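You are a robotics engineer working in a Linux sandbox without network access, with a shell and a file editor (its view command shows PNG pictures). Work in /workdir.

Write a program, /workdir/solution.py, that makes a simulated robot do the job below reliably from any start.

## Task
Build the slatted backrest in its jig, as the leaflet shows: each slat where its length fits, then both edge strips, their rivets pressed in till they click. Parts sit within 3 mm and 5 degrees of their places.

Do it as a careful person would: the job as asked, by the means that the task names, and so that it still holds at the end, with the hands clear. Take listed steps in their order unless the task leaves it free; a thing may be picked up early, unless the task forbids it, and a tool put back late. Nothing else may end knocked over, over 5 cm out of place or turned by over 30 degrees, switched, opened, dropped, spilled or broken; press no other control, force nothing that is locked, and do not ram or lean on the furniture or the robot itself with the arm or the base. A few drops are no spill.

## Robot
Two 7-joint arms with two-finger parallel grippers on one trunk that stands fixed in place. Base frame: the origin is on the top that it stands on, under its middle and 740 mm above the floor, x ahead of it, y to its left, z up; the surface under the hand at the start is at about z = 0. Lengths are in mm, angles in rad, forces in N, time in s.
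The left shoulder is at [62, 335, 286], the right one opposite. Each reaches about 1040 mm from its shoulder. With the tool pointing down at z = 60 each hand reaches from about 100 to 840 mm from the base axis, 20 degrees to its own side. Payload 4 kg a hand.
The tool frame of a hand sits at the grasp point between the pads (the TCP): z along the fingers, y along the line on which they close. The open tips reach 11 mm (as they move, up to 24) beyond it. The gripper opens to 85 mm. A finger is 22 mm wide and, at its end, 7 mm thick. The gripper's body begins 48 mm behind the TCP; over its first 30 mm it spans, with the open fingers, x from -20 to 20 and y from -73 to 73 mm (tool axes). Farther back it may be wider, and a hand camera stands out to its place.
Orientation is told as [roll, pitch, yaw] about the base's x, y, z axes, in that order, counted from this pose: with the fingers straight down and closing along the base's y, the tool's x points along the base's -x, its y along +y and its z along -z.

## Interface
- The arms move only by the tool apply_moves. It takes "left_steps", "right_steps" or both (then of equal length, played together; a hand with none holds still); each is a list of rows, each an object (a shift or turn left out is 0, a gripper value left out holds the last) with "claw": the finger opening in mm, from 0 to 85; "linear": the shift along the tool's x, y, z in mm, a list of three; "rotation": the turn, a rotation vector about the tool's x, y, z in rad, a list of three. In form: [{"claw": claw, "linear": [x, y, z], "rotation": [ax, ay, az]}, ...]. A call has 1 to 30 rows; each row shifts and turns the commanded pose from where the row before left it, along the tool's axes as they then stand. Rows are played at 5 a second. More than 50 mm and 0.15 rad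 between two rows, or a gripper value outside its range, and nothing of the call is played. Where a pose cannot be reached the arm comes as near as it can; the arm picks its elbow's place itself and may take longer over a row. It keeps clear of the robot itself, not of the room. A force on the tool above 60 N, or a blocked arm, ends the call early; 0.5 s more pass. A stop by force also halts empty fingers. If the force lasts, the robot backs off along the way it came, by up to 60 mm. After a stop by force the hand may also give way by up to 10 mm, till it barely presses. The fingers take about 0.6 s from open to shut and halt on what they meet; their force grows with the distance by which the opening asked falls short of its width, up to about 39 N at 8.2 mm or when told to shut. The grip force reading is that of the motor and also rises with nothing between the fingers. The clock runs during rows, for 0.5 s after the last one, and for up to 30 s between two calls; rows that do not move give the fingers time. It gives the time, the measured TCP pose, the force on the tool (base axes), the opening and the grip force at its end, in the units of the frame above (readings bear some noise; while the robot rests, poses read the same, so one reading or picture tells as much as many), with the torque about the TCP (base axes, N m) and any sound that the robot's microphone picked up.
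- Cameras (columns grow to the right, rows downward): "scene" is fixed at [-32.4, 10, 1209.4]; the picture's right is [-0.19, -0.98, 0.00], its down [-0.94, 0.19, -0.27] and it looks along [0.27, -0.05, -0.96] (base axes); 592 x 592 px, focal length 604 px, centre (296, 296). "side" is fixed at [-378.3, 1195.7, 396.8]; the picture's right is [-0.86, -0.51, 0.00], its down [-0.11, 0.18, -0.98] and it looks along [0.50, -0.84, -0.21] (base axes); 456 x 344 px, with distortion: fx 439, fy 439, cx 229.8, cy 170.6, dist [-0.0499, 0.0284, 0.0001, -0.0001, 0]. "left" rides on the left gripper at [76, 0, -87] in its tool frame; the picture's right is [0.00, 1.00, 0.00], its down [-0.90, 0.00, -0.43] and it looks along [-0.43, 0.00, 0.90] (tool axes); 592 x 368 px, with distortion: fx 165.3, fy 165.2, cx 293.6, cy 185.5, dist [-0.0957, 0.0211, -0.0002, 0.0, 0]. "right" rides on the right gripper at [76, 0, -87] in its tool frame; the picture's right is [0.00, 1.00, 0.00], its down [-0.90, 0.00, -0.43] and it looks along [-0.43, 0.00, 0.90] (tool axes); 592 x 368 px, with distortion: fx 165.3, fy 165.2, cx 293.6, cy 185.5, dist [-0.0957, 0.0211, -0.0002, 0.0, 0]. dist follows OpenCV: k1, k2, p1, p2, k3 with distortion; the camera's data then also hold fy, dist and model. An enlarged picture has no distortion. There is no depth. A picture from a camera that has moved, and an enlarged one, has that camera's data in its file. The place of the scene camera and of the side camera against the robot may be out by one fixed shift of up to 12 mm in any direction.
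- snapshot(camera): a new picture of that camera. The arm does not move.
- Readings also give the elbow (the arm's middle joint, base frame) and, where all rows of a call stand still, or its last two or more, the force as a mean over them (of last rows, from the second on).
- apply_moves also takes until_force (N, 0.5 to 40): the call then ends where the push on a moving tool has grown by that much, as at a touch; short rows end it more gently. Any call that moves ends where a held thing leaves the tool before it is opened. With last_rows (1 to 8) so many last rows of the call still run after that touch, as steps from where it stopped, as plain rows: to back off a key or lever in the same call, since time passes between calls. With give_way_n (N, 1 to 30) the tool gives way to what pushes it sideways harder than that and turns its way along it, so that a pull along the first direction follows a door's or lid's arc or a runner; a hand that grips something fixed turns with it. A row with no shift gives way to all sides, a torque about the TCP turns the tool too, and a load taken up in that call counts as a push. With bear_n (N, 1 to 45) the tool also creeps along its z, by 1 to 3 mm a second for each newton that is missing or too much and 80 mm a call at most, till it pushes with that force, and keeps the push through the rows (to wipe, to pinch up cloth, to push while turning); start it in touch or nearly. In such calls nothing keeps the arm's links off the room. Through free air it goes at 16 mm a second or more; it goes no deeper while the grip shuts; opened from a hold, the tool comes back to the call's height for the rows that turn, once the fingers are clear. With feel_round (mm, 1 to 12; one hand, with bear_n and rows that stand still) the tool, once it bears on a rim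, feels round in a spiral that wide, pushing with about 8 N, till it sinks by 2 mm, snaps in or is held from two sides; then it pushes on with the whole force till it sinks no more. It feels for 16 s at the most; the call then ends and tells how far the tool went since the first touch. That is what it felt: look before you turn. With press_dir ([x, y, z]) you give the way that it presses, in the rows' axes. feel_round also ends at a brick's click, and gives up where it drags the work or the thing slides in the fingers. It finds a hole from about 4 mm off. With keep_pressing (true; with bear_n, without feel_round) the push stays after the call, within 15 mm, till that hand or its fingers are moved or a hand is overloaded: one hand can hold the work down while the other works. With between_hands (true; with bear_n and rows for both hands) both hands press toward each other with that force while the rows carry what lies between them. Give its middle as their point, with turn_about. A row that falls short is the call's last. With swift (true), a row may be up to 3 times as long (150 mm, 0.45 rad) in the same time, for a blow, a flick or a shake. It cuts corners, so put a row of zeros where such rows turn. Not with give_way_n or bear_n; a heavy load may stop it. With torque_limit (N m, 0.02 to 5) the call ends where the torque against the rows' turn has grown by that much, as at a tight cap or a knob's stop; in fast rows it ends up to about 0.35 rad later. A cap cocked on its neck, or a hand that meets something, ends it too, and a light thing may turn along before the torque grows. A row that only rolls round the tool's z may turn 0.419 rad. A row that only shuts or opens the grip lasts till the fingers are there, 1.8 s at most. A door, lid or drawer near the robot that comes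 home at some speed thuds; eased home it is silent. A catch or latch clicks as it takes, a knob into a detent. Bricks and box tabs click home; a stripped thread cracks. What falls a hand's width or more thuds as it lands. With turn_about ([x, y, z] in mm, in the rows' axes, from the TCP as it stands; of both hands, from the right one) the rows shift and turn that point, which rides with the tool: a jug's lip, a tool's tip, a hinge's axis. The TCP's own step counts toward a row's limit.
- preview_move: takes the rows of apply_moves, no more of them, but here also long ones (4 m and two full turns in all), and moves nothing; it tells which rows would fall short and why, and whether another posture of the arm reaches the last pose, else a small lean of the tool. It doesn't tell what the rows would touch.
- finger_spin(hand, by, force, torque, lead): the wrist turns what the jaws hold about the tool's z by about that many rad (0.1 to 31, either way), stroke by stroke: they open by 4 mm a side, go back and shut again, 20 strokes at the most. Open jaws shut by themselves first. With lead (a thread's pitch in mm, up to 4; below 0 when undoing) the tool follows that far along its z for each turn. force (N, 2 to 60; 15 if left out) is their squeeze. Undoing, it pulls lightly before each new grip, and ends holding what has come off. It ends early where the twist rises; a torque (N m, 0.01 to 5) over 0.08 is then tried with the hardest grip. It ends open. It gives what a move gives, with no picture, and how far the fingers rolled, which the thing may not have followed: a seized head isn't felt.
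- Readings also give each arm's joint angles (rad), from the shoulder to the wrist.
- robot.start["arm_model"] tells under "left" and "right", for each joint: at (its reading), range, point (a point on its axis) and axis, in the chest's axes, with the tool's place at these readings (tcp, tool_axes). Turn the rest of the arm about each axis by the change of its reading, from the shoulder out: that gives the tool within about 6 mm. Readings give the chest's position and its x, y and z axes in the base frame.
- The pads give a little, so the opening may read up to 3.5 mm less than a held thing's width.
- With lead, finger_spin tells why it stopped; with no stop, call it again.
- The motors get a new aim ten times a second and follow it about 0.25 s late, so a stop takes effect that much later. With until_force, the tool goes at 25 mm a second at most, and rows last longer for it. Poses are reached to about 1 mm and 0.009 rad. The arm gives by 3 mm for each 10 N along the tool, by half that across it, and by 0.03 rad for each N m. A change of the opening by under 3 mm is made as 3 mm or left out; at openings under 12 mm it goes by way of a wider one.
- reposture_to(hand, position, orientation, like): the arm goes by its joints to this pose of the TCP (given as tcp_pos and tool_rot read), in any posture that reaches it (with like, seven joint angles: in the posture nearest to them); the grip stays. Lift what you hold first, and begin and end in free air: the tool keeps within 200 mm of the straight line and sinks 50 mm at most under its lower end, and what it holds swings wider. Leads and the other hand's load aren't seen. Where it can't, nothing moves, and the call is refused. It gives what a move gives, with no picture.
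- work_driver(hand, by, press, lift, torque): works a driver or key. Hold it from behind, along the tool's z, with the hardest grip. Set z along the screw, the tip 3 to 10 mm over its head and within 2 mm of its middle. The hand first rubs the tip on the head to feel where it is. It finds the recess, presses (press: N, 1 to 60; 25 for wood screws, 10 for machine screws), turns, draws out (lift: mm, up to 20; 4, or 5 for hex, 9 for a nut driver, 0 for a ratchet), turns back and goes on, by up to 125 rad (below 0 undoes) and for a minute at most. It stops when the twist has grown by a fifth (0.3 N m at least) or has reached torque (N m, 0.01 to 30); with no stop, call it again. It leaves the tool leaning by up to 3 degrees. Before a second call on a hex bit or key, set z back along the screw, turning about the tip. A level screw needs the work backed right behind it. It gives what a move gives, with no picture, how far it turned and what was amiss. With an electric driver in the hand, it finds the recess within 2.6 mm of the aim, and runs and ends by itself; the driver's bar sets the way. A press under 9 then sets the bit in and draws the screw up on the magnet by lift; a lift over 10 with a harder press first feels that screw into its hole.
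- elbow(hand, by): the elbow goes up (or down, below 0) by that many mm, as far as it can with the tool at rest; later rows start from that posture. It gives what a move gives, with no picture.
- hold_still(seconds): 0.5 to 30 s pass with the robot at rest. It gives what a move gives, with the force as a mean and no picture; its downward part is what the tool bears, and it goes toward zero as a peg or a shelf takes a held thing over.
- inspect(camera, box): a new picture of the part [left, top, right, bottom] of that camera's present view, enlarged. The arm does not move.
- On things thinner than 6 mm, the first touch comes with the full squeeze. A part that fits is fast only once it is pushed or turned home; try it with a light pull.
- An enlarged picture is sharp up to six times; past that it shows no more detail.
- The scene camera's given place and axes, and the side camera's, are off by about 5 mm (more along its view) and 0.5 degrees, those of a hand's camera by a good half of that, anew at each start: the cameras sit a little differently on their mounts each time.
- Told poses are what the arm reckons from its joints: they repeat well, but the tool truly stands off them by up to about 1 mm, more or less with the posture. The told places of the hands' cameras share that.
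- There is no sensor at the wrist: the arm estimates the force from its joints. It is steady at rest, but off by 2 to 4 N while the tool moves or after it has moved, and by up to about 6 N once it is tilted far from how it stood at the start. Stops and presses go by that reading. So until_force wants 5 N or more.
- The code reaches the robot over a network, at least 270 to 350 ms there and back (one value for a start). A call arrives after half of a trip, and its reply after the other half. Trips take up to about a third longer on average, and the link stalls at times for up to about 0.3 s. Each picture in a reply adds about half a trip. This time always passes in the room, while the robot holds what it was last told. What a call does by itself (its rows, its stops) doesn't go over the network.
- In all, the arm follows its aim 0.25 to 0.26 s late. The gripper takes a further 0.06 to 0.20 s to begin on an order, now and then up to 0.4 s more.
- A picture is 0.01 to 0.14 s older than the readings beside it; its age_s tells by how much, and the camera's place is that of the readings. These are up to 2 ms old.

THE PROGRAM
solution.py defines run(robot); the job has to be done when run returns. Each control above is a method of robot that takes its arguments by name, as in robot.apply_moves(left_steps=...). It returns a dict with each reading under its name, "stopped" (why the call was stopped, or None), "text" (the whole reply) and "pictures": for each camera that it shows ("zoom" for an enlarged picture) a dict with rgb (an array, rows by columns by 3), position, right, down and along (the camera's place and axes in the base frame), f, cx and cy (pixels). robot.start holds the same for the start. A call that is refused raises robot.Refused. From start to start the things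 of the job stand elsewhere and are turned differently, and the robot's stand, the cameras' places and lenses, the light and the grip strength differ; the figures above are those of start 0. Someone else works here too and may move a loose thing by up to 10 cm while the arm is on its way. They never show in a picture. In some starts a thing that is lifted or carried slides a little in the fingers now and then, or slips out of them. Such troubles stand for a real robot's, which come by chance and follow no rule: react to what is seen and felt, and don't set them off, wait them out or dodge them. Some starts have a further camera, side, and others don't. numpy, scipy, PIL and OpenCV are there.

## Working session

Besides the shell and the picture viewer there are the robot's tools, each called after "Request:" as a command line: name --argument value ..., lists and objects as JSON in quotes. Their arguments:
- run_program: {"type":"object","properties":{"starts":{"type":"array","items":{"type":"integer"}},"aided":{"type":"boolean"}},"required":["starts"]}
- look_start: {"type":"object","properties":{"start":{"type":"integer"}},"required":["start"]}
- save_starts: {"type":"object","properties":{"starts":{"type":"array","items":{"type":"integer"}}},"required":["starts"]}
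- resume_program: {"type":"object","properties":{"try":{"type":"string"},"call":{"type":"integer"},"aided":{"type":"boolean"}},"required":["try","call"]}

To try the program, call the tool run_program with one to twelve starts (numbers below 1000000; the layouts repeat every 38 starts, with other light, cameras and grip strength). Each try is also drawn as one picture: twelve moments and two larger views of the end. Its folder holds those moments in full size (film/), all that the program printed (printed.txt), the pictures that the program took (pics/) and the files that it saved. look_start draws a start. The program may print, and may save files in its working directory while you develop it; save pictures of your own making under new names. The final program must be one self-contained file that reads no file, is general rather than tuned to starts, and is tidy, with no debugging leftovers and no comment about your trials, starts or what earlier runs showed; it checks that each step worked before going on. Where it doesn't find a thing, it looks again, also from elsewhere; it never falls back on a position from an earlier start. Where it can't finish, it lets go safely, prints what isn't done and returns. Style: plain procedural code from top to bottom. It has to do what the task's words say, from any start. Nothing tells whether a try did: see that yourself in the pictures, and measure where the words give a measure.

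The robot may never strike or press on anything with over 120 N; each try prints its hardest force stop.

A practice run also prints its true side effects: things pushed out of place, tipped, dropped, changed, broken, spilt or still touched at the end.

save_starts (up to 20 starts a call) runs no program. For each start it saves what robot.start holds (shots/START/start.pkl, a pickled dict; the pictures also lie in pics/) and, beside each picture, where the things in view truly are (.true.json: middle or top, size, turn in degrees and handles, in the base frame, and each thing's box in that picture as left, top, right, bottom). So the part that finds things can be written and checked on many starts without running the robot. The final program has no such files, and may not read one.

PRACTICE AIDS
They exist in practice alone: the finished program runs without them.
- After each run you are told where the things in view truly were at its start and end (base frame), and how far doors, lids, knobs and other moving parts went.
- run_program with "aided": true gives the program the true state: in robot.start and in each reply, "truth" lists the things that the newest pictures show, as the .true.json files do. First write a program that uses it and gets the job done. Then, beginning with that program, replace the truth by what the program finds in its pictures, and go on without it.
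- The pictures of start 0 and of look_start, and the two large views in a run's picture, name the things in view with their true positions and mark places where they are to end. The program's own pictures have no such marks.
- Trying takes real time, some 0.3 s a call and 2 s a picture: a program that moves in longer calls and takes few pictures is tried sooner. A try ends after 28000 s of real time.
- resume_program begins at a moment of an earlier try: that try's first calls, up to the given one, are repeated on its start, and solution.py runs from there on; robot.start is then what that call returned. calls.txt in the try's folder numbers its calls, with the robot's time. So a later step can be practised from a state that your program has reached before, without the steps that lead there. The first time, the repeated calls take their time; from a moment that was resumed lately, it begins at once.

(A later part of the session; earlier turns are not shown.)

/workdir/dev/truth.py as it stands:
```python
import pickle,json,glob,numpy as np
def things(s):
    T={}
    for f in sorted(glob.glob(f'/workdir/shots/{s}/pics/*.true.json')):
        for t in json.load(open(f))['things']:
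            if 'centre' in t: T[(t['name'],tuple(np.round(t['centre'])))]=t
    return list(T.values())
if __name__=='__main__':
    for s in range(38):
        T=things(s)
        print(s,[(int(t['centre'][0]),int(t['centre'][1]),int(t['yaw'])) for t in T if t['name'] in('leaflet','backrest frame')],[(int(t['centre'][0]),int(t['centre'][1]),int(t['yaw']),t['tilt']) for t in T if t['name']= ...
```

```bash
cd /workdir && cat src/d_find.py src/z_run.py
```

```text
# ---------------------------------------------------------------------------------- looking round

def cheapest(options, judge):
    """The option with the least sum of its own cost and the judge's; the judge's None rules it out."""
    best, least = None, np.inf
    for option in sorted(options, key=lambda option: option.cost):
        if option.cost >= least:
            break
        extra = judge(option, least - option.cost)
        if extra is not None and option.cost + extra < least:
            best, least = option, option.cost + extra
    return best


def look(points, height, hands=HANDS, wish=lambda tool, eye: 0.0, showing=None):
    """Take a camera above some points and photograph them, or others. wish gives each pose a further cost."""
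    points = np.atleast_2d(points)
    centre = points.mean(0)
    slants = [np.zeros(3)] + [size * towards(k * np.pi / 4) for size in (0.22, 0.45, 0.7) for k in range(8)]
    options = []
    for heading, lean in itertools.product(np.arange(16) * np.pi / 8, (0, 0.3, -0.3, 0.6, -0.6)):
        upright = tool_pose((0, 0, 0), heading, lean)
        for slant in slants:
            eye = centre + height * (UP + slant)
            x, y, z = ((points - eye) @ upright[:3, :3]).T
            if (x > -0.45 * z).all() and (x < 0.3 * z).all() and (abs(y) < 1.2 * z).all():
                tool = moved(upright, eye - upright[:3, :3] @ CAMERA_AT)
                cost = 3 * norm(slant) + 0.5 * abs(lean) + wish(tool, eye)
                options += [SimpleNamespace(cost=cost, hand=hand, tool=tool) for hand in hands]
    heights = travel_map()

    def judge(option, allowed):
        arm, joints = job.arm[option.hand], posture(option.hand, option.tool)
        if joints is None:
            return None
        cost = strain(joints) + 0.3 * abs(joints - arm.joints).max() + setbacks_at(option.hand, option.tool)
        cloud = moving_cloud(option.hand, arm.opening, None)
        if cost < allowed and headroom(apply(option.tool, cloud), heights) > 3:
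            return None if hover_over(option.hand, option.tool, cloud, heights) is None else cost
        return None

    for _ in range(3):
        view = cheapest(options, judge)
        if view is None:
            break
        try:
            travel(view.hand, view.tool)
            return photograph(view.hand, points if showing is None else showing)
        except Setback:
            job.setbacks.append(view)
    raise Setback("no camera gets a view there")


def setbacks_at(hand, tool):
    """A cost for poses like those at which something went wrong before."""
    return sum(2.5 for old in job.setbacks if old.hand == hand and norm(old.tool[:3, 3] - tool[:3, 3]) < 30
               and norm(old.tool[:3, :3] - tool[:3, :3]) < 0.5)


def look_twice(points, height, showing=None):
    """Two pictures of some points from directions that differ enough to tell heights."""
    first = look(points, height, job.calibrated, showing=showing)
    before = first.told[:3, 3]
    second = look(points, height, [first.hand], lambda tool, eye: 30 * max(0, 0.42 - norm(eye - before) / height), showing)
    return [first, second]


def from_above(picture, image, z):
    """An image laid on a 4 mm grid of the map, as if all that it shows lay at the height z."""
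    xs, ys = np.meshgrid(*(start + np.arange(0, size, 4) for start, size in zip(MAP_ORIGIN, MAP_SIZE)))
    return sample((image * picture.open).astype(np.float32), project(picture, np.dstack([xs, ys, np.full(xs.shape, z)])))


def map_room(pictures):
    """Mark as obstacles all places where neither table nor a known part has been seen."""
    for picture in pictures:
        seen = (from_above(picture, picture.colours["table"], 0) > 0.6).astype(np.uint8)
        job.table |= cv2.morphologyEx(seen, cv2.MORPH_OPEN, disc(2))
    job.table |= (part_heights(10)[::4, ::4] > 0).astype(np.uint8)
    labels, _ = ndimage.label(cv2.morphologyEx(job.table, cv2.MORPH_CLOSE, disc(4)))
    sizes = np.bincount(labels.ravel())
    free = (labels > 0) & (sizes[labels] > 0.15 * sizes[1:].max())
    inside = [np.argwhere(free)[:, ::-1]] + [(place[:2] + ring(150, 16)[:, :2] - MAP_ORIGIN) / 4 for place in job.stands]
    inside = np.vstack(inside)
    inside = fill(np.zeros_like(job.table), np.vstack([inside, inside * [0, 1]])) > 0
    # Obstacles may lean back a little from their foot, as a leaflet on its stand does.
    depth = np.cumsum(~free, 1)
    depth -= np.maximum.accumulate(depth * free, 1)
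    room = np.where(inside, np.where(free, TABLE, np.minimum(20 + 16 * depth, TALL)), WALL).astype(np.float32)
    for place, radius in POSTS:
        fill(room, (ring(radius, 16)[:, :2] + place - MAP_ORIGIN) / 4, TALL)
    job.room, job.room_for_links = (cv2.resize(cv2.dilate(room, disc(margin / 4)), MAP_SIZE, interpolation=cv2.INTER_NEAREST)
                                    for margin in (8, LINK_RADIUS + 4))


def scan_table(x, height):
    """Pictures of the table in bands across the robot's reach, taken from about the line at x."""
    ys = MAP_ORIGIN[1] + np.flatnonzero((job.room[:, 400:900] < 0).any(1))
    low, high = np.clip((-900, 700) if job.frame is None else job.frame[1, 3] + np.array([-520, 440]),
                        ys.min() + 110, ys.max() - 110)
    pictures = []
    for y in np.linspace(low, high, 2 + int((high - low) / 195)):
        try:
            pictures.append(look([[x - 350, y, 0], [x + 350, y, 0]], height, [HANDS[int(y > 0)]]))
        except Setback:
            continue
        map_room(pictures[-1:])
    return pictures


# ------------------------------------------------------------------------ the frame and the cameras

def find_frame(pictures):
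    """Search the pictures for the grey trapezoid with the jig's wood inside it."""
    seen = np.maximum(sum(from_above(picture, 1, FRAME_HEIGHT) for picture in pictures), 1)
    grey = sum(from_above(p, p.colours["dark"] + p.colours["slat"], FRAME_HEIGHT) for p in pictures) / seen
    wood = sum(from_above(p, p.colours["wood"], FRAME_HEIGHT) for p in pictures) / seen
    matches = []
    for heading in np.radians(np.arange(0, 360, 3)):
        outer, inner, middle = (fill(np.zeros((121, 121), np.float32),
                                     60 + apply(pose(heading=heading), frame_outline(inset, 0))[:, :2] / 4)
                                for inset in (2, 24, 45))
        score = cv2.filter2D(grey, -1, (outer - inner) / (outer - inner).sum()) + cv2.filter2D(wood, -1, middle / middle.sum())
        _, best, _, place = cv2.minMaxLoc(score)
        matches.append((best, heading, place))
    score, heading, place = max(matches)
    guess = pose([*(MAP_ORIGIN + 4 * np.array(place)), FRAME_HEIGHT], heading)
    nearest = min(pictures, key=lambda picture: norm(picture.told[:3, 3] - guess[:3, 3]))
    return locate([nearest], FRAME, guess, (6, 6, 3, 1e-3, 1e-3, 0.03), 10).pose if score > 1.4 else None


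def calibrate(hand):
    """Measure how a hand's camera sits on its mount, from its pads and three views of the frame."""
    set_fingers(hand, 30)
    points = apply(job.frame, ring(25, 4))
    azimuth = heading_of(job.frame[:3, 3] - SHOULDER[hand])
    pictures = []
    for spin in sorted((-1.9, 0, 1.9), key=lambda spin: spin * np.sign(job.arm[hand].joints[6]), reverse=True):
        pictures.append(look(points, 250, [hand], lambda tool, eye: 2 * abs(wrap(heading_of(tool[:3, 0]) - azimuth + spin)),
                             apply(job.frame, frame_outline(0, 0))))
    close_up = photograph(hand, apply(job.arm[hand].tool, pad_shape(30).edges[:, :3]), 15)
    job.mount[hand], job.frame = fit_mount(pictures, close_up)
    job.calibrated.append(hand)


def fit_mount(pictures, close_up):
    """The camera's true pose against its told one, and the frame's pose. Each view may be a little off."""
    level = pose([*job.frame[:2, 3], FRAME_HEIGHT + TABLE / 2], heading_of(job.frame[:3, 0]))

    def frame_at(changes):
        return level @ pose(changes[6:9], changes[9])

    def view(k):
        return lambda changes: (inv(moved(pictures[k].told, changes[10 + 3 * k:13 + 3 * k]) @ nudge(changes))
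                                @ frame_at(changes))

    sights = [(picture, FRAME, picture.open, view(k)) for k, picture in enumerate(pictures)]
    spread = [5, 5, 9] + [0.007] * 3 + [8, 8, 0.3, 0.02] + [0.3] * 9
    changes, _, hits = fit_outlines(sights, spread, (16, 14, 12, 10, 8, 6, 4, 3, 2, 1.5, 1, 0.6))
    if hits.mean() < 0.55:
        raise Setback("the frame's outline does not fit the pictures")
    sights.append((close_up, pad_shape(close_up.opening), np.ones_like(close_up.open),
                   lambda changes: inv(close_up.told @ nudge(changes)) @ close_up.tool))
    changes, _, _ = fit_outlines(sights, spread, (1.5, 1.2, 1, 0.6, 0.6), changes)
    return nudge(changes), frame_at(changes)


# --------------------------------------------------------------------------------- the loose parts

def patches(picture, colour, z, known):
    """The whole patches of a colour that are no known thing, each as points at the height z."""
    mask = (picture.colours[colour] > 0.5) & uncovered(picture, known)
    scale = picture.f / (picture.told[2, 3] - z)
    if colour == "dark":
        mask &= 1 - silhouette(picture, FRAME.rails, job.frame, 1 + 2 * scale)
        mask = cv2.morphologyEx(mask, cv2.MORPH_CLOSE, disc(max(1, scale)))
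    labels, _ = ndimage.label(cv2.morphologyEx(mask, cv2.MORPH_OPEN, disc(max(1, (2.4 if colour == "dark" else 1) * scale))))
    cut = set(labels[cv2.erode(picture.open, disc(2)) == 0])
    found = []
    for label in set(np.flatnonzero(np.bincount(labels.ravel()) > 35 * scale ** 2)) - cut - {0}:
        points = ground_points(picture, np.argwhere(labels == label)[:, ::-1], z)
        centre, sides, angle = cv2.minAreaRect(points[:, :2].astype(np.float32))
        if job.room[cells(np.array(centre))] < WALL:
            found.append(SimpleNamespace(points=points, centre=np.r_[centre, z], length=max(sides), width=min(sides),
                                         heading=np.radians(angle + 90 * (sides[1] > sides[0]))))
    return found


def resting(shape, where, heights):
    """A shape's pose raised or lowered till it stands on the map."""
    return moved(where, (TABLE / -2 - headroom(apply(where, shape.points), heights)) * UP)


def bar_guesses(patch, shape, heights):
    """The ways a bar may lie under a patch: upright first, then on either side or upside down."""
    rolls = (0, np.pi / 2, -np.pi / 2, np.pi) if shape.colour == "slat" else (0, np.pi / 2)
    guesses = []
    for roll in rolls:
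        where = pose(patch.centre, patch.heading, 0, roll) @ pose((0, 0, -shape.height / 2))
        guesses.append(resting(shape, where, heights))
        end_heights = [heights[cells(apply(where, [side * 0.45 * shape.length, 0, 0]))] for side in (-1, 1)]
        if abs(end_heights[0] - end_heights[1]) > 4:
            pitch = np.arcsin(np.clip((end_heights[0] - end_heights[1]) / (0.9 * shape.length), -0.5, 0.5))
            where = pose(patch.centre, patch.heading, pitch, roll) @ pose((0, 0, -shape.height / 2))
            guesses.append(resting(shape, where, heights))
    return guesses


def slat_of_length(length):
    return SLATS[np.argmin(abs(SLAT_LENGTHS - length))]


def is_sure(fit):
    return fit.share > 0.72 and fit.ends > 0.6


def fit_bar(pictures, shape, guesses):
    """The best fit of a bar among the guesses; for a slat this also settles which one it is."""
    fits = []
    for guess in guesses:
        give = 0.05 if shape.colour == "slat" else 1e-6
        fit = locate(pictures, shape, guess, (6, 4, 4, 0.05, 0.05, 0.05, give), 10, job.placed)
        if shape.colour == "slat":
            length = shape.length * fit.stretch
            fit = locate(pictures, slat_of_length(length), fit.pose, (1, 1, 1, 0.02, 0.01, 0.01), 1.5, job.placed)
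        fits.append(fit)
        if is_sure(fit):
            break
    return max(fits, key=lambda fit: fit.share + 0.3 * fit.ends)


def nearest_pictures(pictures, point):
    """The two pictures that show a point most nearly from above."""
    showing = [p for p in pictures if sample(p.open, project(p, point)[None, None], False)[0, 0]]
    showing = [picture for picture in showing if picture.hand in job.calibrated] or showing
    return sorted(showing, key=lambda picture: norm(picture.told[:2, 3] - point[:2]))[:2]


def find_parts(pictures):
    """Add the loose parts that the pictures show to the known ones, in place of their older selves."""
    older, job.loose = job.loose, []
    heights, found = part_heights(0), []

    def is_new(point, colour, things):
        spines = [middle_of(thing) + np.linspace(-0.3, 0.3, 15)[:, None] * thing.shape.length * thing.pose[:3, 0]
                  for thing in things if thing.shape.colour == colour]
        return all(norm((spine - point)[:, :2], axis=1).min() > 13 for spine in spines)

    for colour, z in (("slat", 15), ("strip", 8)):
        seen = [(norm(p.told[:2, 3] - patch.centre[:2]), patch) for p in pictures for patch in patches(p, colour, z, job.placed)]
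        for _, patch in sorted(seen, key=lambda pair: pair[0]):
            if 190 < patch.length < 340 and 6 < patch.width < 50 and is_new(patch.centre, colour, found):
                shape = slat_of_length(patch.length) if colour == "slat" else STRIP
                fit = fit_bar(nearest_pictures(pictures, patch.centre), shape, bar_guesses(patch, shape, heights))
                if fit.share > 0.5 and is_new(middle_of(fit), colour, found):
                    found.append(fit)
    bars = found + job.placed
    seen = [(norm(p.told[:2, 3] - patch.centre[:2]), patch) for p in pictures for patch in rivet_patches(p, bars)]
    for _, patch in sorted(seen, key=lambda pair: pair[0]):
        if is_new(patch.centre, "dark", found) and job.room[cells(patch.centre)] < TALL:
            guess = resting(RIVET, pose(patch.centre - 5 * towards(patch.heading), patch.heading), heights)
            found.append(SimpleNamespace(shape=RIVET, pose=guess, share=0.0, ends=0.0))
    job.loose = found + [thing for thing in older if is_new(middle_of(thing), thing.shape.colour, found)
                         and not (thing.shape.colour == "slat" and any(new.shape is thing.shape for new in found))]


def middle_of(thing):
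    return apply(thing.pose, (thing.shape.points.min(0) + thing.shape.points.max(0)) / 2)


def rivet_patches(picture, known):
    return [patch for patch in patches(picture, "dark", 8, known) if 7 < patch.length < 38 and 5 < patch.width < 27]


def forget(thing):
    job.loose = [other for other in job.loose if other is not thing]


def rivet_guesses(picture, near):
    """The poses at which a rivet's outline runs best along the steps from dark to light round a point."""
    scale = picture.f / norm(picture.told[:3, 3] - near)
    light = cv2.GaussianBlur(np.log(picture.rgb.mean(2) + 4), (0, 0), 0.5 * scale)
    slopes = np.dstack(np.gradient(light)[::-1]) * scale
    slopes = (slopes / (norm(slopes, axis=2, keepdims=True) + 0.06)).astype(np.float32)
    shifts = scale * np.stack(np.meshgrid(*[np.arange(-12, 12.1, 0.5)] * 2), -1).reshape(-1, 1, 2)
    matches = []
    for heading, pitch in [*itertools.product(np.radians(np.arange(0, 360, 10)), (0.3, -0.05, -0.35)), (0, -np.pi / 2)]:
        where = pose(near, heading, pitch) @ pose((-3.5, 0, 0))
        _, places, normals, _ = visible_edges(picture, RIVET, view_of(picture) @ where, picture.open)
        if len(places) > 20:
            scores = (sample(slopes, places + shifts) * normals).sum((1, 2)) / (len(places) + 25)
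            shift = ground_points(picture, project(picture, near) + shifts[scores.argmax()], near[2])[0] - near
            matches.append((scores.max(), moved(where, shift)))
    return [where for _, where in sorted(matches, key=lambda match: -match[0])[:6]]


def fit_rivet(pictures, near, heights):
    """The pose of a rivet that lies near a point, on the table or on whatever else is there."""
    eye = inv(view_of(pictures[0]))[:3, 3]
    fits = []
    for guess in rivet_guesses(pictures[0], near):
        lowest = apply(guess, RIVET.points)[:, 2].min()
        for level in np.unique(np.round(heights[cells(guess[:3, 3] + ring(4, 6))])):
            ray = guess[:3, 3] - eye
            where = moved(guess, ray * (level - TABLE / 2 - lowest) / ray[2])
            fits.append(locate(pictures, RIVET, where, (1.5, 1.5, 1.5, 1e-6, 0.15, 0.15), 2.0))
    return max(fits, key=lambda fit: fit.share, default=SimpleNamespace(share=0))


def examine(thing):
    """Measure from close by how a part lies, and which slat it is."""
    forget(thing)
    near = middle_of(thing)
    others, job.loose = job.loose, [other for other in job.loose if other.shape is not RIVET]
    heights, job.loose = part_heights(0), others
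    if thing.shape is RIVET:
        fit = fit_rivet(look_twice(near + ring(22, 4), 190), near, heights)
        sure = fit.share > 0.7
    else:
        pictures = look_twice(apply(thing.pose, thing.shape.points), 260)
        patch = SimpleNamespace(centre=near, heading=heading_of(thing.pose[:3, 0]))
        fit = fit_bar(pictures, thing.shape, [thing.pose] + bar_guesses(patch, thing.shape, heights))
        sure = fit.share > 0.6 and fit.ends > 0.4
    if not sure:
        job.missed_at = near
        raise Setback("the part does not lie where it was seen")
    job.loose = [other for other in job.loose if norm(middle_of(other) - middle_of(fit)) > 10] + [fit]
    return fit


def survey(x=330, height=427):
    """Scan the whole table and list the loose parts anew."""
    pictures = scan_table(x, height)
    job.loose = []
    find_parts(pictures)
    map_room([])


def search(shape):
    """The loose parts of a shape. If none is known, look where one was missed, then everywhere."""
    def known():
        return [thing for thing in job.loose if thing.shape is shape]

    if job.missed_at is not None:
        near, job.missed_at = job.missed_at * [1, 1, 0], None
        with contextlib.suppress(Setback):
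            pictures = look_twice(near + ring(30, 4), 400, ring(130 + shape.points[:, 0].max(), 8) + near)
            find_parts(pictures)
    for x, height in ((330, 427), (220, 380), (440, 427)):
        if not known():
            survey(x, height)
    if not known():
        raise Setback("the part is nowhere to be seen")
    return known()
# ---------------------------------------------------------------------------------------- the job

def begin(robot):
    """Raise both hands, map the table, find the frame, calibrate the cameras and list the parts."""
    vars(job).update(robot=robot, arm={hand: SimpleNamespace(load=None) for hand in HANDS}, camera={}, table_tone={},
                     mount={hand: np.eye(4) for hand in HANDS}, calibrated=[], frame=None, loose=[], placed=[],
                     setbacks=[], missed_at=None, parking=False, clicks=0, stands=list(SHOULDER.values()),
                     table=np.zeros((MAP_SIZE[1] // 4, MAP_SIZE[0] // 4), np.uint8))
    note(robot.start)
    pictures = []
    for hand in HANDS:
        arm = job.arm[hand]
        arm.aim = arm.tool
        job.camera[hand] = inv(arm.tool) @ told_pose(robot.start["pictures"][hand])
        job.stands.append(arm.tool[:3, 3])
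        rise(hand, max(0, 340 - arm.tool[2, 3]), 30)
        pictures.append(photograph(hand))
    map_room(pictures)
    job.frame = find_frame(pictures)
    pictures = []
    for x in (330, 440):
        pictures += scan_table(x, 427)
        job.frame = find_frame(pictures)
        if job.frame is not None:
            break
    else:
        raise Setback("the frame is nowhere to be seen")
    find_parts(pictures)
    map_room([])
    for hand in HANDS[::-1] * 2:
        if hand not in job.calibrated and norm((job.frame[:3, 3] - SHOULDER[hand])[:2]) < 720:
            with contextlib.suppress(Setback):
                calibrate(hand)
    if not job.calibrated:
        raise Setback("no camera could be calibrated")
    job.loose = []
    find_parts(pictures)
    map_room([])
```

```bash
cd /workdir && cat dev/hooks.py dev/off.py dev/v.py dev/t4.py dev/build.py dev/x2.py
```

```text
# ---- development hooks (not part of the final program)
import pickle as _pk, time as _time
np.set_printoptions(precision=2, suppress=True, linewidth=190)
_log = open('log.txt', 'a'); _n = [0]
def log(*a):
    print(*a, file=_log, flush=True)
def desc(T): return np.r_[T[:3, 3], np.degrees(Rotation.from_matrix(T[:3, :3]).as_euler('ZYX'))]
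_develop = develop
def develop(hand, shot, tool, opening):
    p = _develop(hand, shot, tool, opening); p.n = _n[0]; _n[0] += 1
    ok, jpg = cv2.imencode('.png', shot['rgb'][..., ::-1])
    _pk.dump(dict({k: v for k, v in shot.items() if k != 'rgb'}, png=jpg, hand=hand, tool=tool, opening=opening, mount=job.mount[hand],
                  tone=job.table_tone[hand], cal=hand in job.calibrated), open(f'p{p.n:03d}.pkl', 'wb'))
    return p
_note = note
def note(reply):
    _note(reply); job.now = reply.get('time_s', getattr(job, 'now', 0))
    extra = [l for l in reply.get('text', '').split('\n') if l and not l.startswith(('left_', 'right_', 'chest', 'time', 'right joints', 'left joints', 'zoom'))]
    if extra and 'zoom' not in reply.get('pictures', {}): log('   reply', job.now, extra)
    return reply
def _wrap(name, after=None):
    f = globals()[name]
    def g(*a, **k):
        t = _time.process_time()
        try: r = f(*a, **k)
        except Setback as e:
            log('!!', name, 'Setback:', e, 'pic', _n[0], 't', job.now); raise
        if after: after(r, _time.process_time() - t, *a, **k)
        return r
    globals()[name] = g
def _name(sh): return 'rivet' if sh is RIVET else 'strip' if sh is STRIP else 'frame' if sh is FRAME else f'slat{[s is sh for s in SLATS].index(True)}'
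def _parts(r, t, *a, **k):
    for x in job.loose: log('  part', _name(x.shape), desc(x.pose), round(getattr(x, 'share', -1), 2), round(getattr(x, 'ends', -1), 2))
    _save()
def _save():
    cv2.imwrite('room.png', np.clip(np.maximum(height_map(0), 0)[::2, ::2] ** 0.5 * 12, 0, 255).astype(np.uint8))
    _pk.dump(dict(table=job.table, stands=job.stands, frame=job.frame, mount=job.mount, tone=job.table_tone, camera=job.camera, calibrated=job.calibrated,
                  loose=[(_name(x.shape), x.pose) for x in job.loose], placed=[(_name(x.shape), x.pose) for x in job.placed],
                  lens={h: {k: v for k, v in job.robot.start['pictures'][h].items()} for h in HANDS}), open(f'state{_n[0]:03d}.pkl', 'wb'))
_wrap('find_parts', _parts)
_wrap('find_frame', lambda r, t, *a: log('frame', None if r is None else desc(r), round(t, 1)))
_wrap('calibrate', lambda r, t, h: log('calibrated', h, desc(job.mount[h]), 'frame', desc(job.frame)))
_wrap('look', lambda r, t, *a, **k: log(' look', r.hand, 'pic', r.n, desc(r.tool), job.arm[r.hand].joints, 'cpu', round(t, 1), 't', job.now))
_wrap('plan', lambda r, t, h, *a: (r is None or len(r) > 1 or t > 1) and log('  plan', h, r and [desc(x[0]).round() for x in r], round(t, 1)))
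_wrap('travel')
import pickle,sys,glob
for f in sorted(glob.glob('/workdir/src/?_*.py')): exec(compile(open(f).read(),f,'exec'))
np.set_printoptions(precision=2,suppress=True,linewidth=170)
job.mount={h:np.eye(4) for h in HANDS}; job.table_tone={}; job.calibrated=set()
def rundir(run): return (glob.glob(f'/workdir/runs/{run}')+glob.glob(f'/workdir/runs/{run}*'))[0]
def pic(run,n):
    p=pickle.load(open(f'{rundir(run)}/p{n:03d}.pkl','rb')); p['rgb']=cv2.imdecode(p['png'],1)[...,::-1]; h=p['hand']
    job.mount[h]=p['mount']; job.table_tone[h]=p['tone']
    (job.calibrated.add if p['cal'] else job.calibrated.discard)(h)
    r=develop(h,p,p['tool'],p['opening']); r.n=n; return r
def overlay(pic,items=(),hand=False):
    im=(255*(pic.rgb/255.)**0.7).astype(np.uint8).copy()
    if hand: cv2.drawContours(im,cv2.findContours(pic.open.copy(),cv2.RETR_LIST,cv2.CHAIN_APPROX_NONE)[0],-1,(255,255,0),1)
    for sh,T in items:
        _,uv,n,lip=visible_edges(pic,sh,view_of(pic)@T,pic.open)
        for (u,v),l in zip(uv,lip): cv2.circle(im,(int(u*16),int(v*16)),10,(255,0,255) if l else (255,0,0),-1,cv2.LINE_AA,4)
    cv2.putText(im,str(getattr(pic,'n','')),(4,18),0,0.6,(255,255,0),2)
    return im
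def classes(pic):
    c=pic.colours; return np.clip(sum(c[k][...,None]*np.array(v) for k,v in dict(table=(0,140,0),wood=(200,130,30),strip=(0,200,255),slat=(255,255,255),dark=(120,0,120)).items()),0,255).astype(np.uint8)
def show(L,n=3,name='a',k=1.0):
    H=max(x.shape[0] for x in L); W=max(x.shape[1] for x in L)
    L=[np.pad(x,((0,H-x.shape[0]),(0,W-x.shape[1]),(0,0))) for x in L]; n=min(n,len(L)); L=L+[L[0]*0]*(-len(L)%n)
    im=np.vstack([np.hstack(L[i:i+n]) for i in range(0,len(L),n)])
    if k!=1: im=cv2.resize(im,None,fx=k,fy=k,interpolation=cv2.INTER_AREA)
    cv2.imwrite(f'/workdir/view/{name}.png',im[...,::-1])
def desc(T): return np.r_[T[:3,3],np.degrees(Rotation.from_matrix(T[:3,:3]).as_euler('ZYX'))]
import re,json
def shape_named(n): return RIVET if n=='rivet' else STRIP if n=='strip' else SLATS[int(n[4])]
def name_of(sh): return 'rivet' if sh is RIVET else 'strip' if sh is STRIP else f'slat{[s is sh for s in SLATS].index(True)}'
def state(run,n=None):
    fs=sorted(glob.glob(rundir(run)+'/state*.pkl')); fs=[f for f in fs if n is None or int(f[-7:-4])<=n]
    d=pickle.load(open(fs[-1],'rb'))
    vars(job).update(table=d['table'],stands=d['stands'],frame=d['frame'],mount=d['mount'],table_tone=d['tone'],camera=d['camera'],calibrated=set(d['calibrated']),
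        loose=[SimpleNamespace(shape=shape_named(a),pose=b) for a,b in d['loose']],placed=[SimpleNamespace(shape=shape_named(a),pose=b) for a,b in d['placed']],setbacks=[],missed_at=None,parking=False)
    map_room([]); return d
def pics(run,ns,keep=True):
    m,c=dict(job.mount),set(job.calibrated); P=[pic(run,n) for n in ns]
    if keep: job.mount,job.calibrated=m,c
    return P
def survey_ns(run):
    t=open(rundir(run)+'/log.txt').read(); t=t[:t.index('  part')]; return [int(x) for x in re.findall(r'pic (\d+)',t)]
def truth(s):
    T={}
    for f in sorted(glob.glob(f'/workdir/shots/{s%38}/pics/*.true.json')):
        for t in json.load(open(f))['things']:
            if 'centre' in t: T[(t['name'],tuple(np.round(t['centre'])))]=t
    return list(T.values())
exec(open('/workdir/dev/off.py').read())
run=sys.argv[1]; ns=[]
for a in sys.argv[2:]:
    ns+=list(range(int(a.split('-')[0]),int(a.split('-')[-1])+1))
show([overlay(pic(run,n)) for n in ns],3 if len(ns)<=9 else 4,k=1 if len(ns)<=6 else 0.8 if len(ns)<=9 else 0.7)
exec(open('/workdir/dev/off.py').read())
L=[]
for run in sys.argv[1:]:
    t=open(rundir(run)+'/log.txt').read(); n0=max(survey_ns(run))+1; state(run,n0)
    for k in (0,4):
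        try: P=pics(run,range(n0+k,n0+k+4))
        except Exception: continue
        h=P[0].hand
        for p in P: p.open=cv2.erode(p.open,disc(1))
        m,f=fit_mount(P[:3],P[3]); job.mount[h]=m; p=P[3]
        _,uv,n,lip=visible_edges(p,pad_shape(p.opening),view_of(p)@p.tool,p.open*0+1); off,tr=find_edges(p,'dark',uv,n,lip,5)
        print(run,h,desc(m),desc(f)[:4],'pad',np.array([np.median(x) for x in np.split(off,[30,43,56,86,99])]),tr.mean().round(2))
        im=overlay(p)
        for u,v in uv: cv2.circle(im,(int(u),int(v)),1,(255,0,0),-1)
        L.append(im)
show(L[:6],3,k=0.7)
import sys,glob
parts=sorted(glob.glob('/workdir/src/?_*.py'))
text='\n\n'.join(open(f).read() for f in parts)
for f in sys.argv[1:]: text+='\n\n'+open(f'/workdir/dev/{f}.py').read()
compile(text,'solution.py','exec'); open('/workdir/solution.py','w').write(text); print(len(text.split('\n')),'lines')
def run(robot):
    t=_time.time(); begin(robot); print(len(job.loose), 'things', round(_time.time()-t), 's real', job.now)
```

```bash
cd /workdir && ls runs && cat dev/x1.py && cat dev/t3.py && cat dev/layout.py && ls shots/0 shots/0/pics
```

```text
003_start27
004_start0
005_start0
006_start14
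007_start14
008_start14
009_start14
010_start0
010_start14
010_start2
010_start3
011_start14
012_start14
013_start14
014_start14
015_start14
016_start14
017_start0
017_start27
018_start1
018_start13
018_start14
018_start2
018_start3
018_start35
def run(robot):
    job.robot=robot; job.arm={h:SimpleNamespace(load=None) for h in HANDS}; job.mount={h:np.eye(4) for h in HANDS}
    job.table_tone={'right':np.array([-0.34,-0.06,4.82])}; job.calibrated={'right'}; job.parking=False
    m=MOUNT; job.mount['right']=nudge(np.r_[m[:3],-m[3:]])
    r=note(robot.hold_still(seconds=0.5)); h='right'; a=job.arm[h]
    robot.start['pictures']={h:dict(rgb=np.zeros((368,592,3)),f=165.3,cx=293.6,cy=185.5,dist=[-0.0957,0.0211])}
    for k in HANDS: job.arm[k].aim=job.arm[k].tool
    job.camera={h:pose(CAMERA_AT)@np.array([[0,-0.9025,-0.4307,0],[1,0,0,0],[0,-0.4307,0.9025,0],[0,0,0,1]])}
    job.frame=pose((361,-15,23.6)); job.loose=[]; job.placed=[SimpleNamespace(shape=STRIP,pose=pose((361,-140,23.6),0.169))]
    job.room=np.zeros(MAP_SIZE[::-1],np.float32); job.room[:555]=WALL; job.room_for_links=cv2.dilate(job.room,np.ones((125,125)))
    p=photograph(h); print('wide',p.rgb.shape,p.f,p.centre)
    G=pose((-0.1,-0.17,25.1),0.045,np.radians(-66.2),np.pi); S=job.placed[0].pose
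    a.load=SimpleNamespace(shape=RIVET,pose=G,width=14)
    rise(h,8)
    def look():
        nonlocal G,S
        p=photograph(h,[apply(a.tool@G,[10,0,0]),apply(S,[112.6,0,8])])
        q=locate([p],RIVET,p.tool@G,(1,1,0.05,0.05),(2,1.5,1,0.6,0.6)); G=inv(p.tool)@q.pose
        s=locate([p],STRIP,S,(2,0.01,0.002,0.01),(2,1.5,1,0.6,0.6)); S=s.pose
        hole=apply(S,[112.6,0,8]); tip=apply(q.pose,[19,0,0])
        print('tip',tip,'axis',q.pose[:3,0],'hole',hole,q.share,s.share,desc(G))
        return p,q,hole,tip
    for i in range(2):
        p,q,hole,tip=look()
        turn=np.cross(q.pose[:3,0],-UP); D=pose(hole+4*UP-8*S[:3,0])@nudge(np.r_[0,0,0,turn])@pose(-tip)
        slide(h,D@a.aim)
    r=slide(h,moved(a.aim,-9*UP),1.2,until_force=6); print(r['stopped'],a.force,a.aim[:3,3],a.tool[:3,3])
    p,q,hole,tip=look(); tip=ground_points(p,project(p,tip),hole[2])[0]; print('true tip',tip)
    t0=a.tool[:3,3].copy(); rise(h,2); slide(h,moved(a.aim,hole-tip)); print('moved',a.tool[:3,3]-t0,'wanted',hole-tip)
    look()
    r=slide(h,moved(a.aim,-14*UP),1.2,until_force=6); print('inside',t0[2]-a.tool[2,3],r['stopped'],a.force)
    photograph(h,[hole]); a.load=None; set_fingers(h,22); photograph(h,[hole])
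    slide(h,moved(a.aim,-15*a.aim[:3,2]+10*UP)); photograph(h,[hole])
    T=tool_pose(hole+(24.4+25)*UP,np.pi/2+0.3); travel(h,T); photograph(h,[hole]); set_fingers(h,0)
    r=slide(h,moved(T,-25*UP),1.2,until_force=6); z=a.tool[2,3]-24.4-hole[2]; print('touch',z,r['stopped'],a.force)
    for k in range(22):
        r=slide(h,moved(a.aim,-1.5*UP),1.5,rest=2); print(k,round(a.aim[2,3]-24.4-hole[2],2),round(a.tool[2,3]-24.4-hole[2],2),a.force,r['stopped'],job.now)
        if a.force[2]>47: break
    rise(h,45); set_fingers(h,50); photograph(h,[hole])
MOUNT=np.array([1.3014370205841514, -0.29634968202113554, -6.714088975674949, -0.00015349650334023986, -0.00041156727382610426, -0.003915104564031813])
exec(open('/workdir/dev/off.py').read())
L=[];M=[]
for run in sys.argv[1:]:
    s=int(run.split('start')[1]); state(run); P=pics(run,survey_ns(run)); job.loose=[]; find_parts(P); map_room([]); T=truth(s)
    out=[]
    for x in job.loose:
        c=middle_of(x); nm={'slat':'back slat','strip':'edge strip','dark':'push rivet'}[x.shape.colour]
        t=min((t for t in T if t['name']==nm),key=lambda t:norm(t['centre'][:2]-c[:2])); e=c-t['centre']
        if x.shape is RIVET: out.append(f'r{norm(e[:2]):.0f}' if norm(e[:2])<15 else f'GHOST{c[:2].round()}')
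        else: out.append(f"{name_of(x.shape)[-1]}({norm(e[:2]):.0f},{e[2]:.1f} {x.share:.2f}/{x.ends:.2f}{' UP?' if x.pose[2,2]<0.9 else ''}{' LEN' if abs(max(t['size'])-x.shape.length)>4 else ''})")
    print(run,' '.join(out))
    for t in T:
        if t['name']=='push rivet':
            p=nearest_pictures(P,np.array(t['centre']))[0]; u,v=project(p,np.array(t['centre'])).astype(int)
            mask=rivet_mask(p) if 'rivet_mask' in globals() else p.colours['dark']>0.5
            f=lambda im:cv2.resize(np.pad(im,((24,24),(24,24),(0,0)))[v:v+48,u:u+48],None,fx=3,fy=3,interpolation=cv2.INTER_NEAREST)
            L.append(np.vstack([f(p.rgb.astype(np.uint8)),f(np.where(mask[...,None]>0,np.uint8([255,0,255]),classes(p)//2))]))
    M.append(cv2.cvtColor(np.clip(np.maximum(height_map(0),0)[::4,::4]**0.5*12,0,255).astype(np.uint8).T[::-1,::-1],cv2.COLOR_GRAY2RGB))
show(L,12); show(M,3,'b')
import sys; sys.path.insert(0,'/workdir/dev')
from truth import *
import cv2
ims=[]
for s in range(38):
    im=np.full((300,470,3),255,np.uint8); k=0.3
    def px(x,y): return (int(200-k*y*1.0-(-0 if s!=27 else 100)),int(250-k*x))
    for t in things(s):
        x,y,_=t['centre']; a=np.radians(t.get('yaw',0)); L,W,_=t.get('size',[10,10,10])
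        P=[px(x+u*L/2*np.cos(a)-v*W/2*np.sin(a),y+u*L/2*np.sin(a)+v*W/2*np.cos(a)) for u,v in((1,1),(1,-1),(-1,-1),(-1,1))]
        c={'back slat':(120,120,120),'edge strip':(150,150,0),'push rivet':(0,0,255),'backrest frame':(0,0,0)}.get(t['name'],(0,160,255))
        cv2.polylines(im,[np.array(P)],True,c,2 if 'rivet' in t['name'] else 1)
    for y in(330,-330): cv2.circle(im,px(60,y),14,(255,0,0),1); cv2.circle(im,px(60,y),72,(255,200,200),1)
    cv2.putText(im,str(s),(5,20),0,0.7,(0,0,0),2); ims.append(im)
ims+=[ims[0]*0]*2
cv2.imwrite('/workdir/view/a.png',np.vstack([np.hstack(ims[i:i+4]) for i in range(0,20,4)]))
cv2.imwrite('/workdir/view/b.png',np.vstack([np.hstack(ims[i:i+4]) for i in range(20,40,4)]))
shots/0:
pics
start.pkl

shots/0/pics:
000_left.json
000_left.png
000_left.true.json
000_right.json
000_right.png
000_right.true.json
000_scene.json
000_scene.png
000_scene.true.json
000_side.json
000_side.png
000_side.true.json
```

View /workdir/start0/pics/000_scene.png

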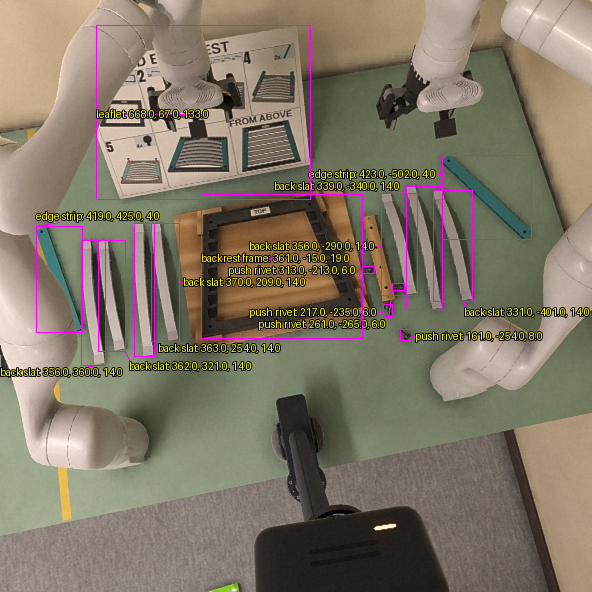

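```bash
cd /workdir && cat dev/truth.py && python dev/layout.py && cat shots/0/pics/000_scene.true.json | head -80
```

```text
import pickle,json,glob,numpy as np
def things(s):
    T={}
    for f in sorted(glob.glob(f'/workdir/shots/{s}/pics/*.true.json')):
        for t in json.load(open(f))['things']:
            if 'centre' in t: T[(t['name'],tuple(np.round(t['centre'])))]=t
    return list(T.values())
if __name__=='__main__':
    for s in range(38):
        T=things(s)
        print(s,[(int(t['centre'][0]),int(t['centre'][1]),int(t['yaw'])) for t in T if t['name'] in('leaflet','backrest frame')],[(int(t['centre'][0]),int(t['centre'][1]),int(t['yaw']),t['tilt']) for t in T if t['name']=='push rivet'])
{"time_s": 0.0, "things": [{"name": "back slat", "centre": [370.0, 209.0, 14.0], "size": [258.0, 20.0, 28.0], "yaw": 0.0, "tilt": 0, "foot_top_z": [0.0, 28.0], "box": [151, 223, 179, 341]}, {"name": "back slat", "centre": [363.0, 254.0, 14.0], "size": [287.0, 20.0, 28.0], "yaw": -3.0, "tilt": 0, "foot_top_z": [0.0, 28.0], "box": [134, 223, 154, 356]}, {"name": "back slat", "centre": [362.0, 321.0, 14.0], "size": [239.0, 20.0, 28.0], "yaw": 2.0, "tilt": 0, "foot_top_z": [0.0, 28.0], "box": [98, 240, 125, 351]}, {"name": "back slat", "centre": [356.0, 360.0, 14.0], "size": [268.0, 20.0, 28.0], "yaw": 0.0, "tilt": 0, "foot_top_z": [0.0, 28.0], "box": [81, 240, 105, 365]}, {"name": "back slat", "centre": [356.0, -290.0, 14.0], "size": [229.0, 20.0, 28.0], "yaw": 0.0, "tilt": 0, "foot_top_z": [0.0, 28.0], "box": [381, 193, 417, 295]}, {"name": "back slat", "centre": [339.0, -340.0, 14.0], "size": [277.0, 20.0, 28.0], "yaw": -3.0, "tilt": 0, "foot_top_z": [0.0, 28.0], "box": [406, 186, 442, 309]}, {"name": "back slat", "centre": [331.0, -401.0, 14.0], "size": [248.0, 20.0, 28.0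], "yaw": 0.0, "tilt": 0, "foot_top_z": [0.0, 28.0], "box": [433, 190, 472, 301]}, {"name": "edge strip", "centre": [419.0, 425.0, 4.0], "size": [24.0, 246.0, 8.0], "yaw": -78.0, "tilt": 0, "foot_top_z": [0.0, 8.0], "box": [36, 226, 82, 332]}, {"name": "edge strip", "centre": [423.0, -502.0, 4.0], "size": [24.0, 246.0, 8.0], "yaw": 121.0, "tilt": 0, "foot_top_z": [0.0, 8.0], "box": [442, 155, 531, 239]}, {"name": "push rivet", "centre": [161.0, -254.0, 8.0], "size": [15.0, 15.0, 24.0], "yaw": 143.0, "tilt": 93, "foot_top_z": [-2.0, 17.0], "box": [400, 329, 411, 340]}, {"name": "push rivet", "centre": [261.0, -265.0, 6.0], "size": [15.0, 15.0, 24.0], "yaw": 45.0, "tilt": 78, "foot_top_z": [-4.0, 17.0], "box": [392, 283, 404, 290]}, {"name": "push rivet", "centre": [313.0, -213.0, 6.0], "size": [15.0, 15.0, 24.0], "yaw": -47.0, "tilt": 72, "foot_top_z": [-8.0, 20.0], "box": [362, 266, 374, 273]}, {"name": "push rivet", "centre": [217.0, -235.0, 6.0], "size": [15.0, 15.0, 24.0], "yaw": 130.0, "tilt": 73, "foot_top_z": [-7.0, 19.0], "box": [383, 304, 392, 316]}, {"name": "leaflet", "centre": [668.0, 67.0, 133.0], "size": [420.0, 193.0, 265.0], "yaw": -90.0, "tilt": 0, "foot_top_z": [0.0, 265.0], "box": [96, 25, 310, 199]}, {"name": "backrest frame", "centre": [361.0, -15.0, 19.0], "size": [328.0, 260.0, 19.0], "yaw": -90.0, "tilt": 0, "foot_top_z": [9.0, 28.0], "box": [201, 194, 362, 338]}]}
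```

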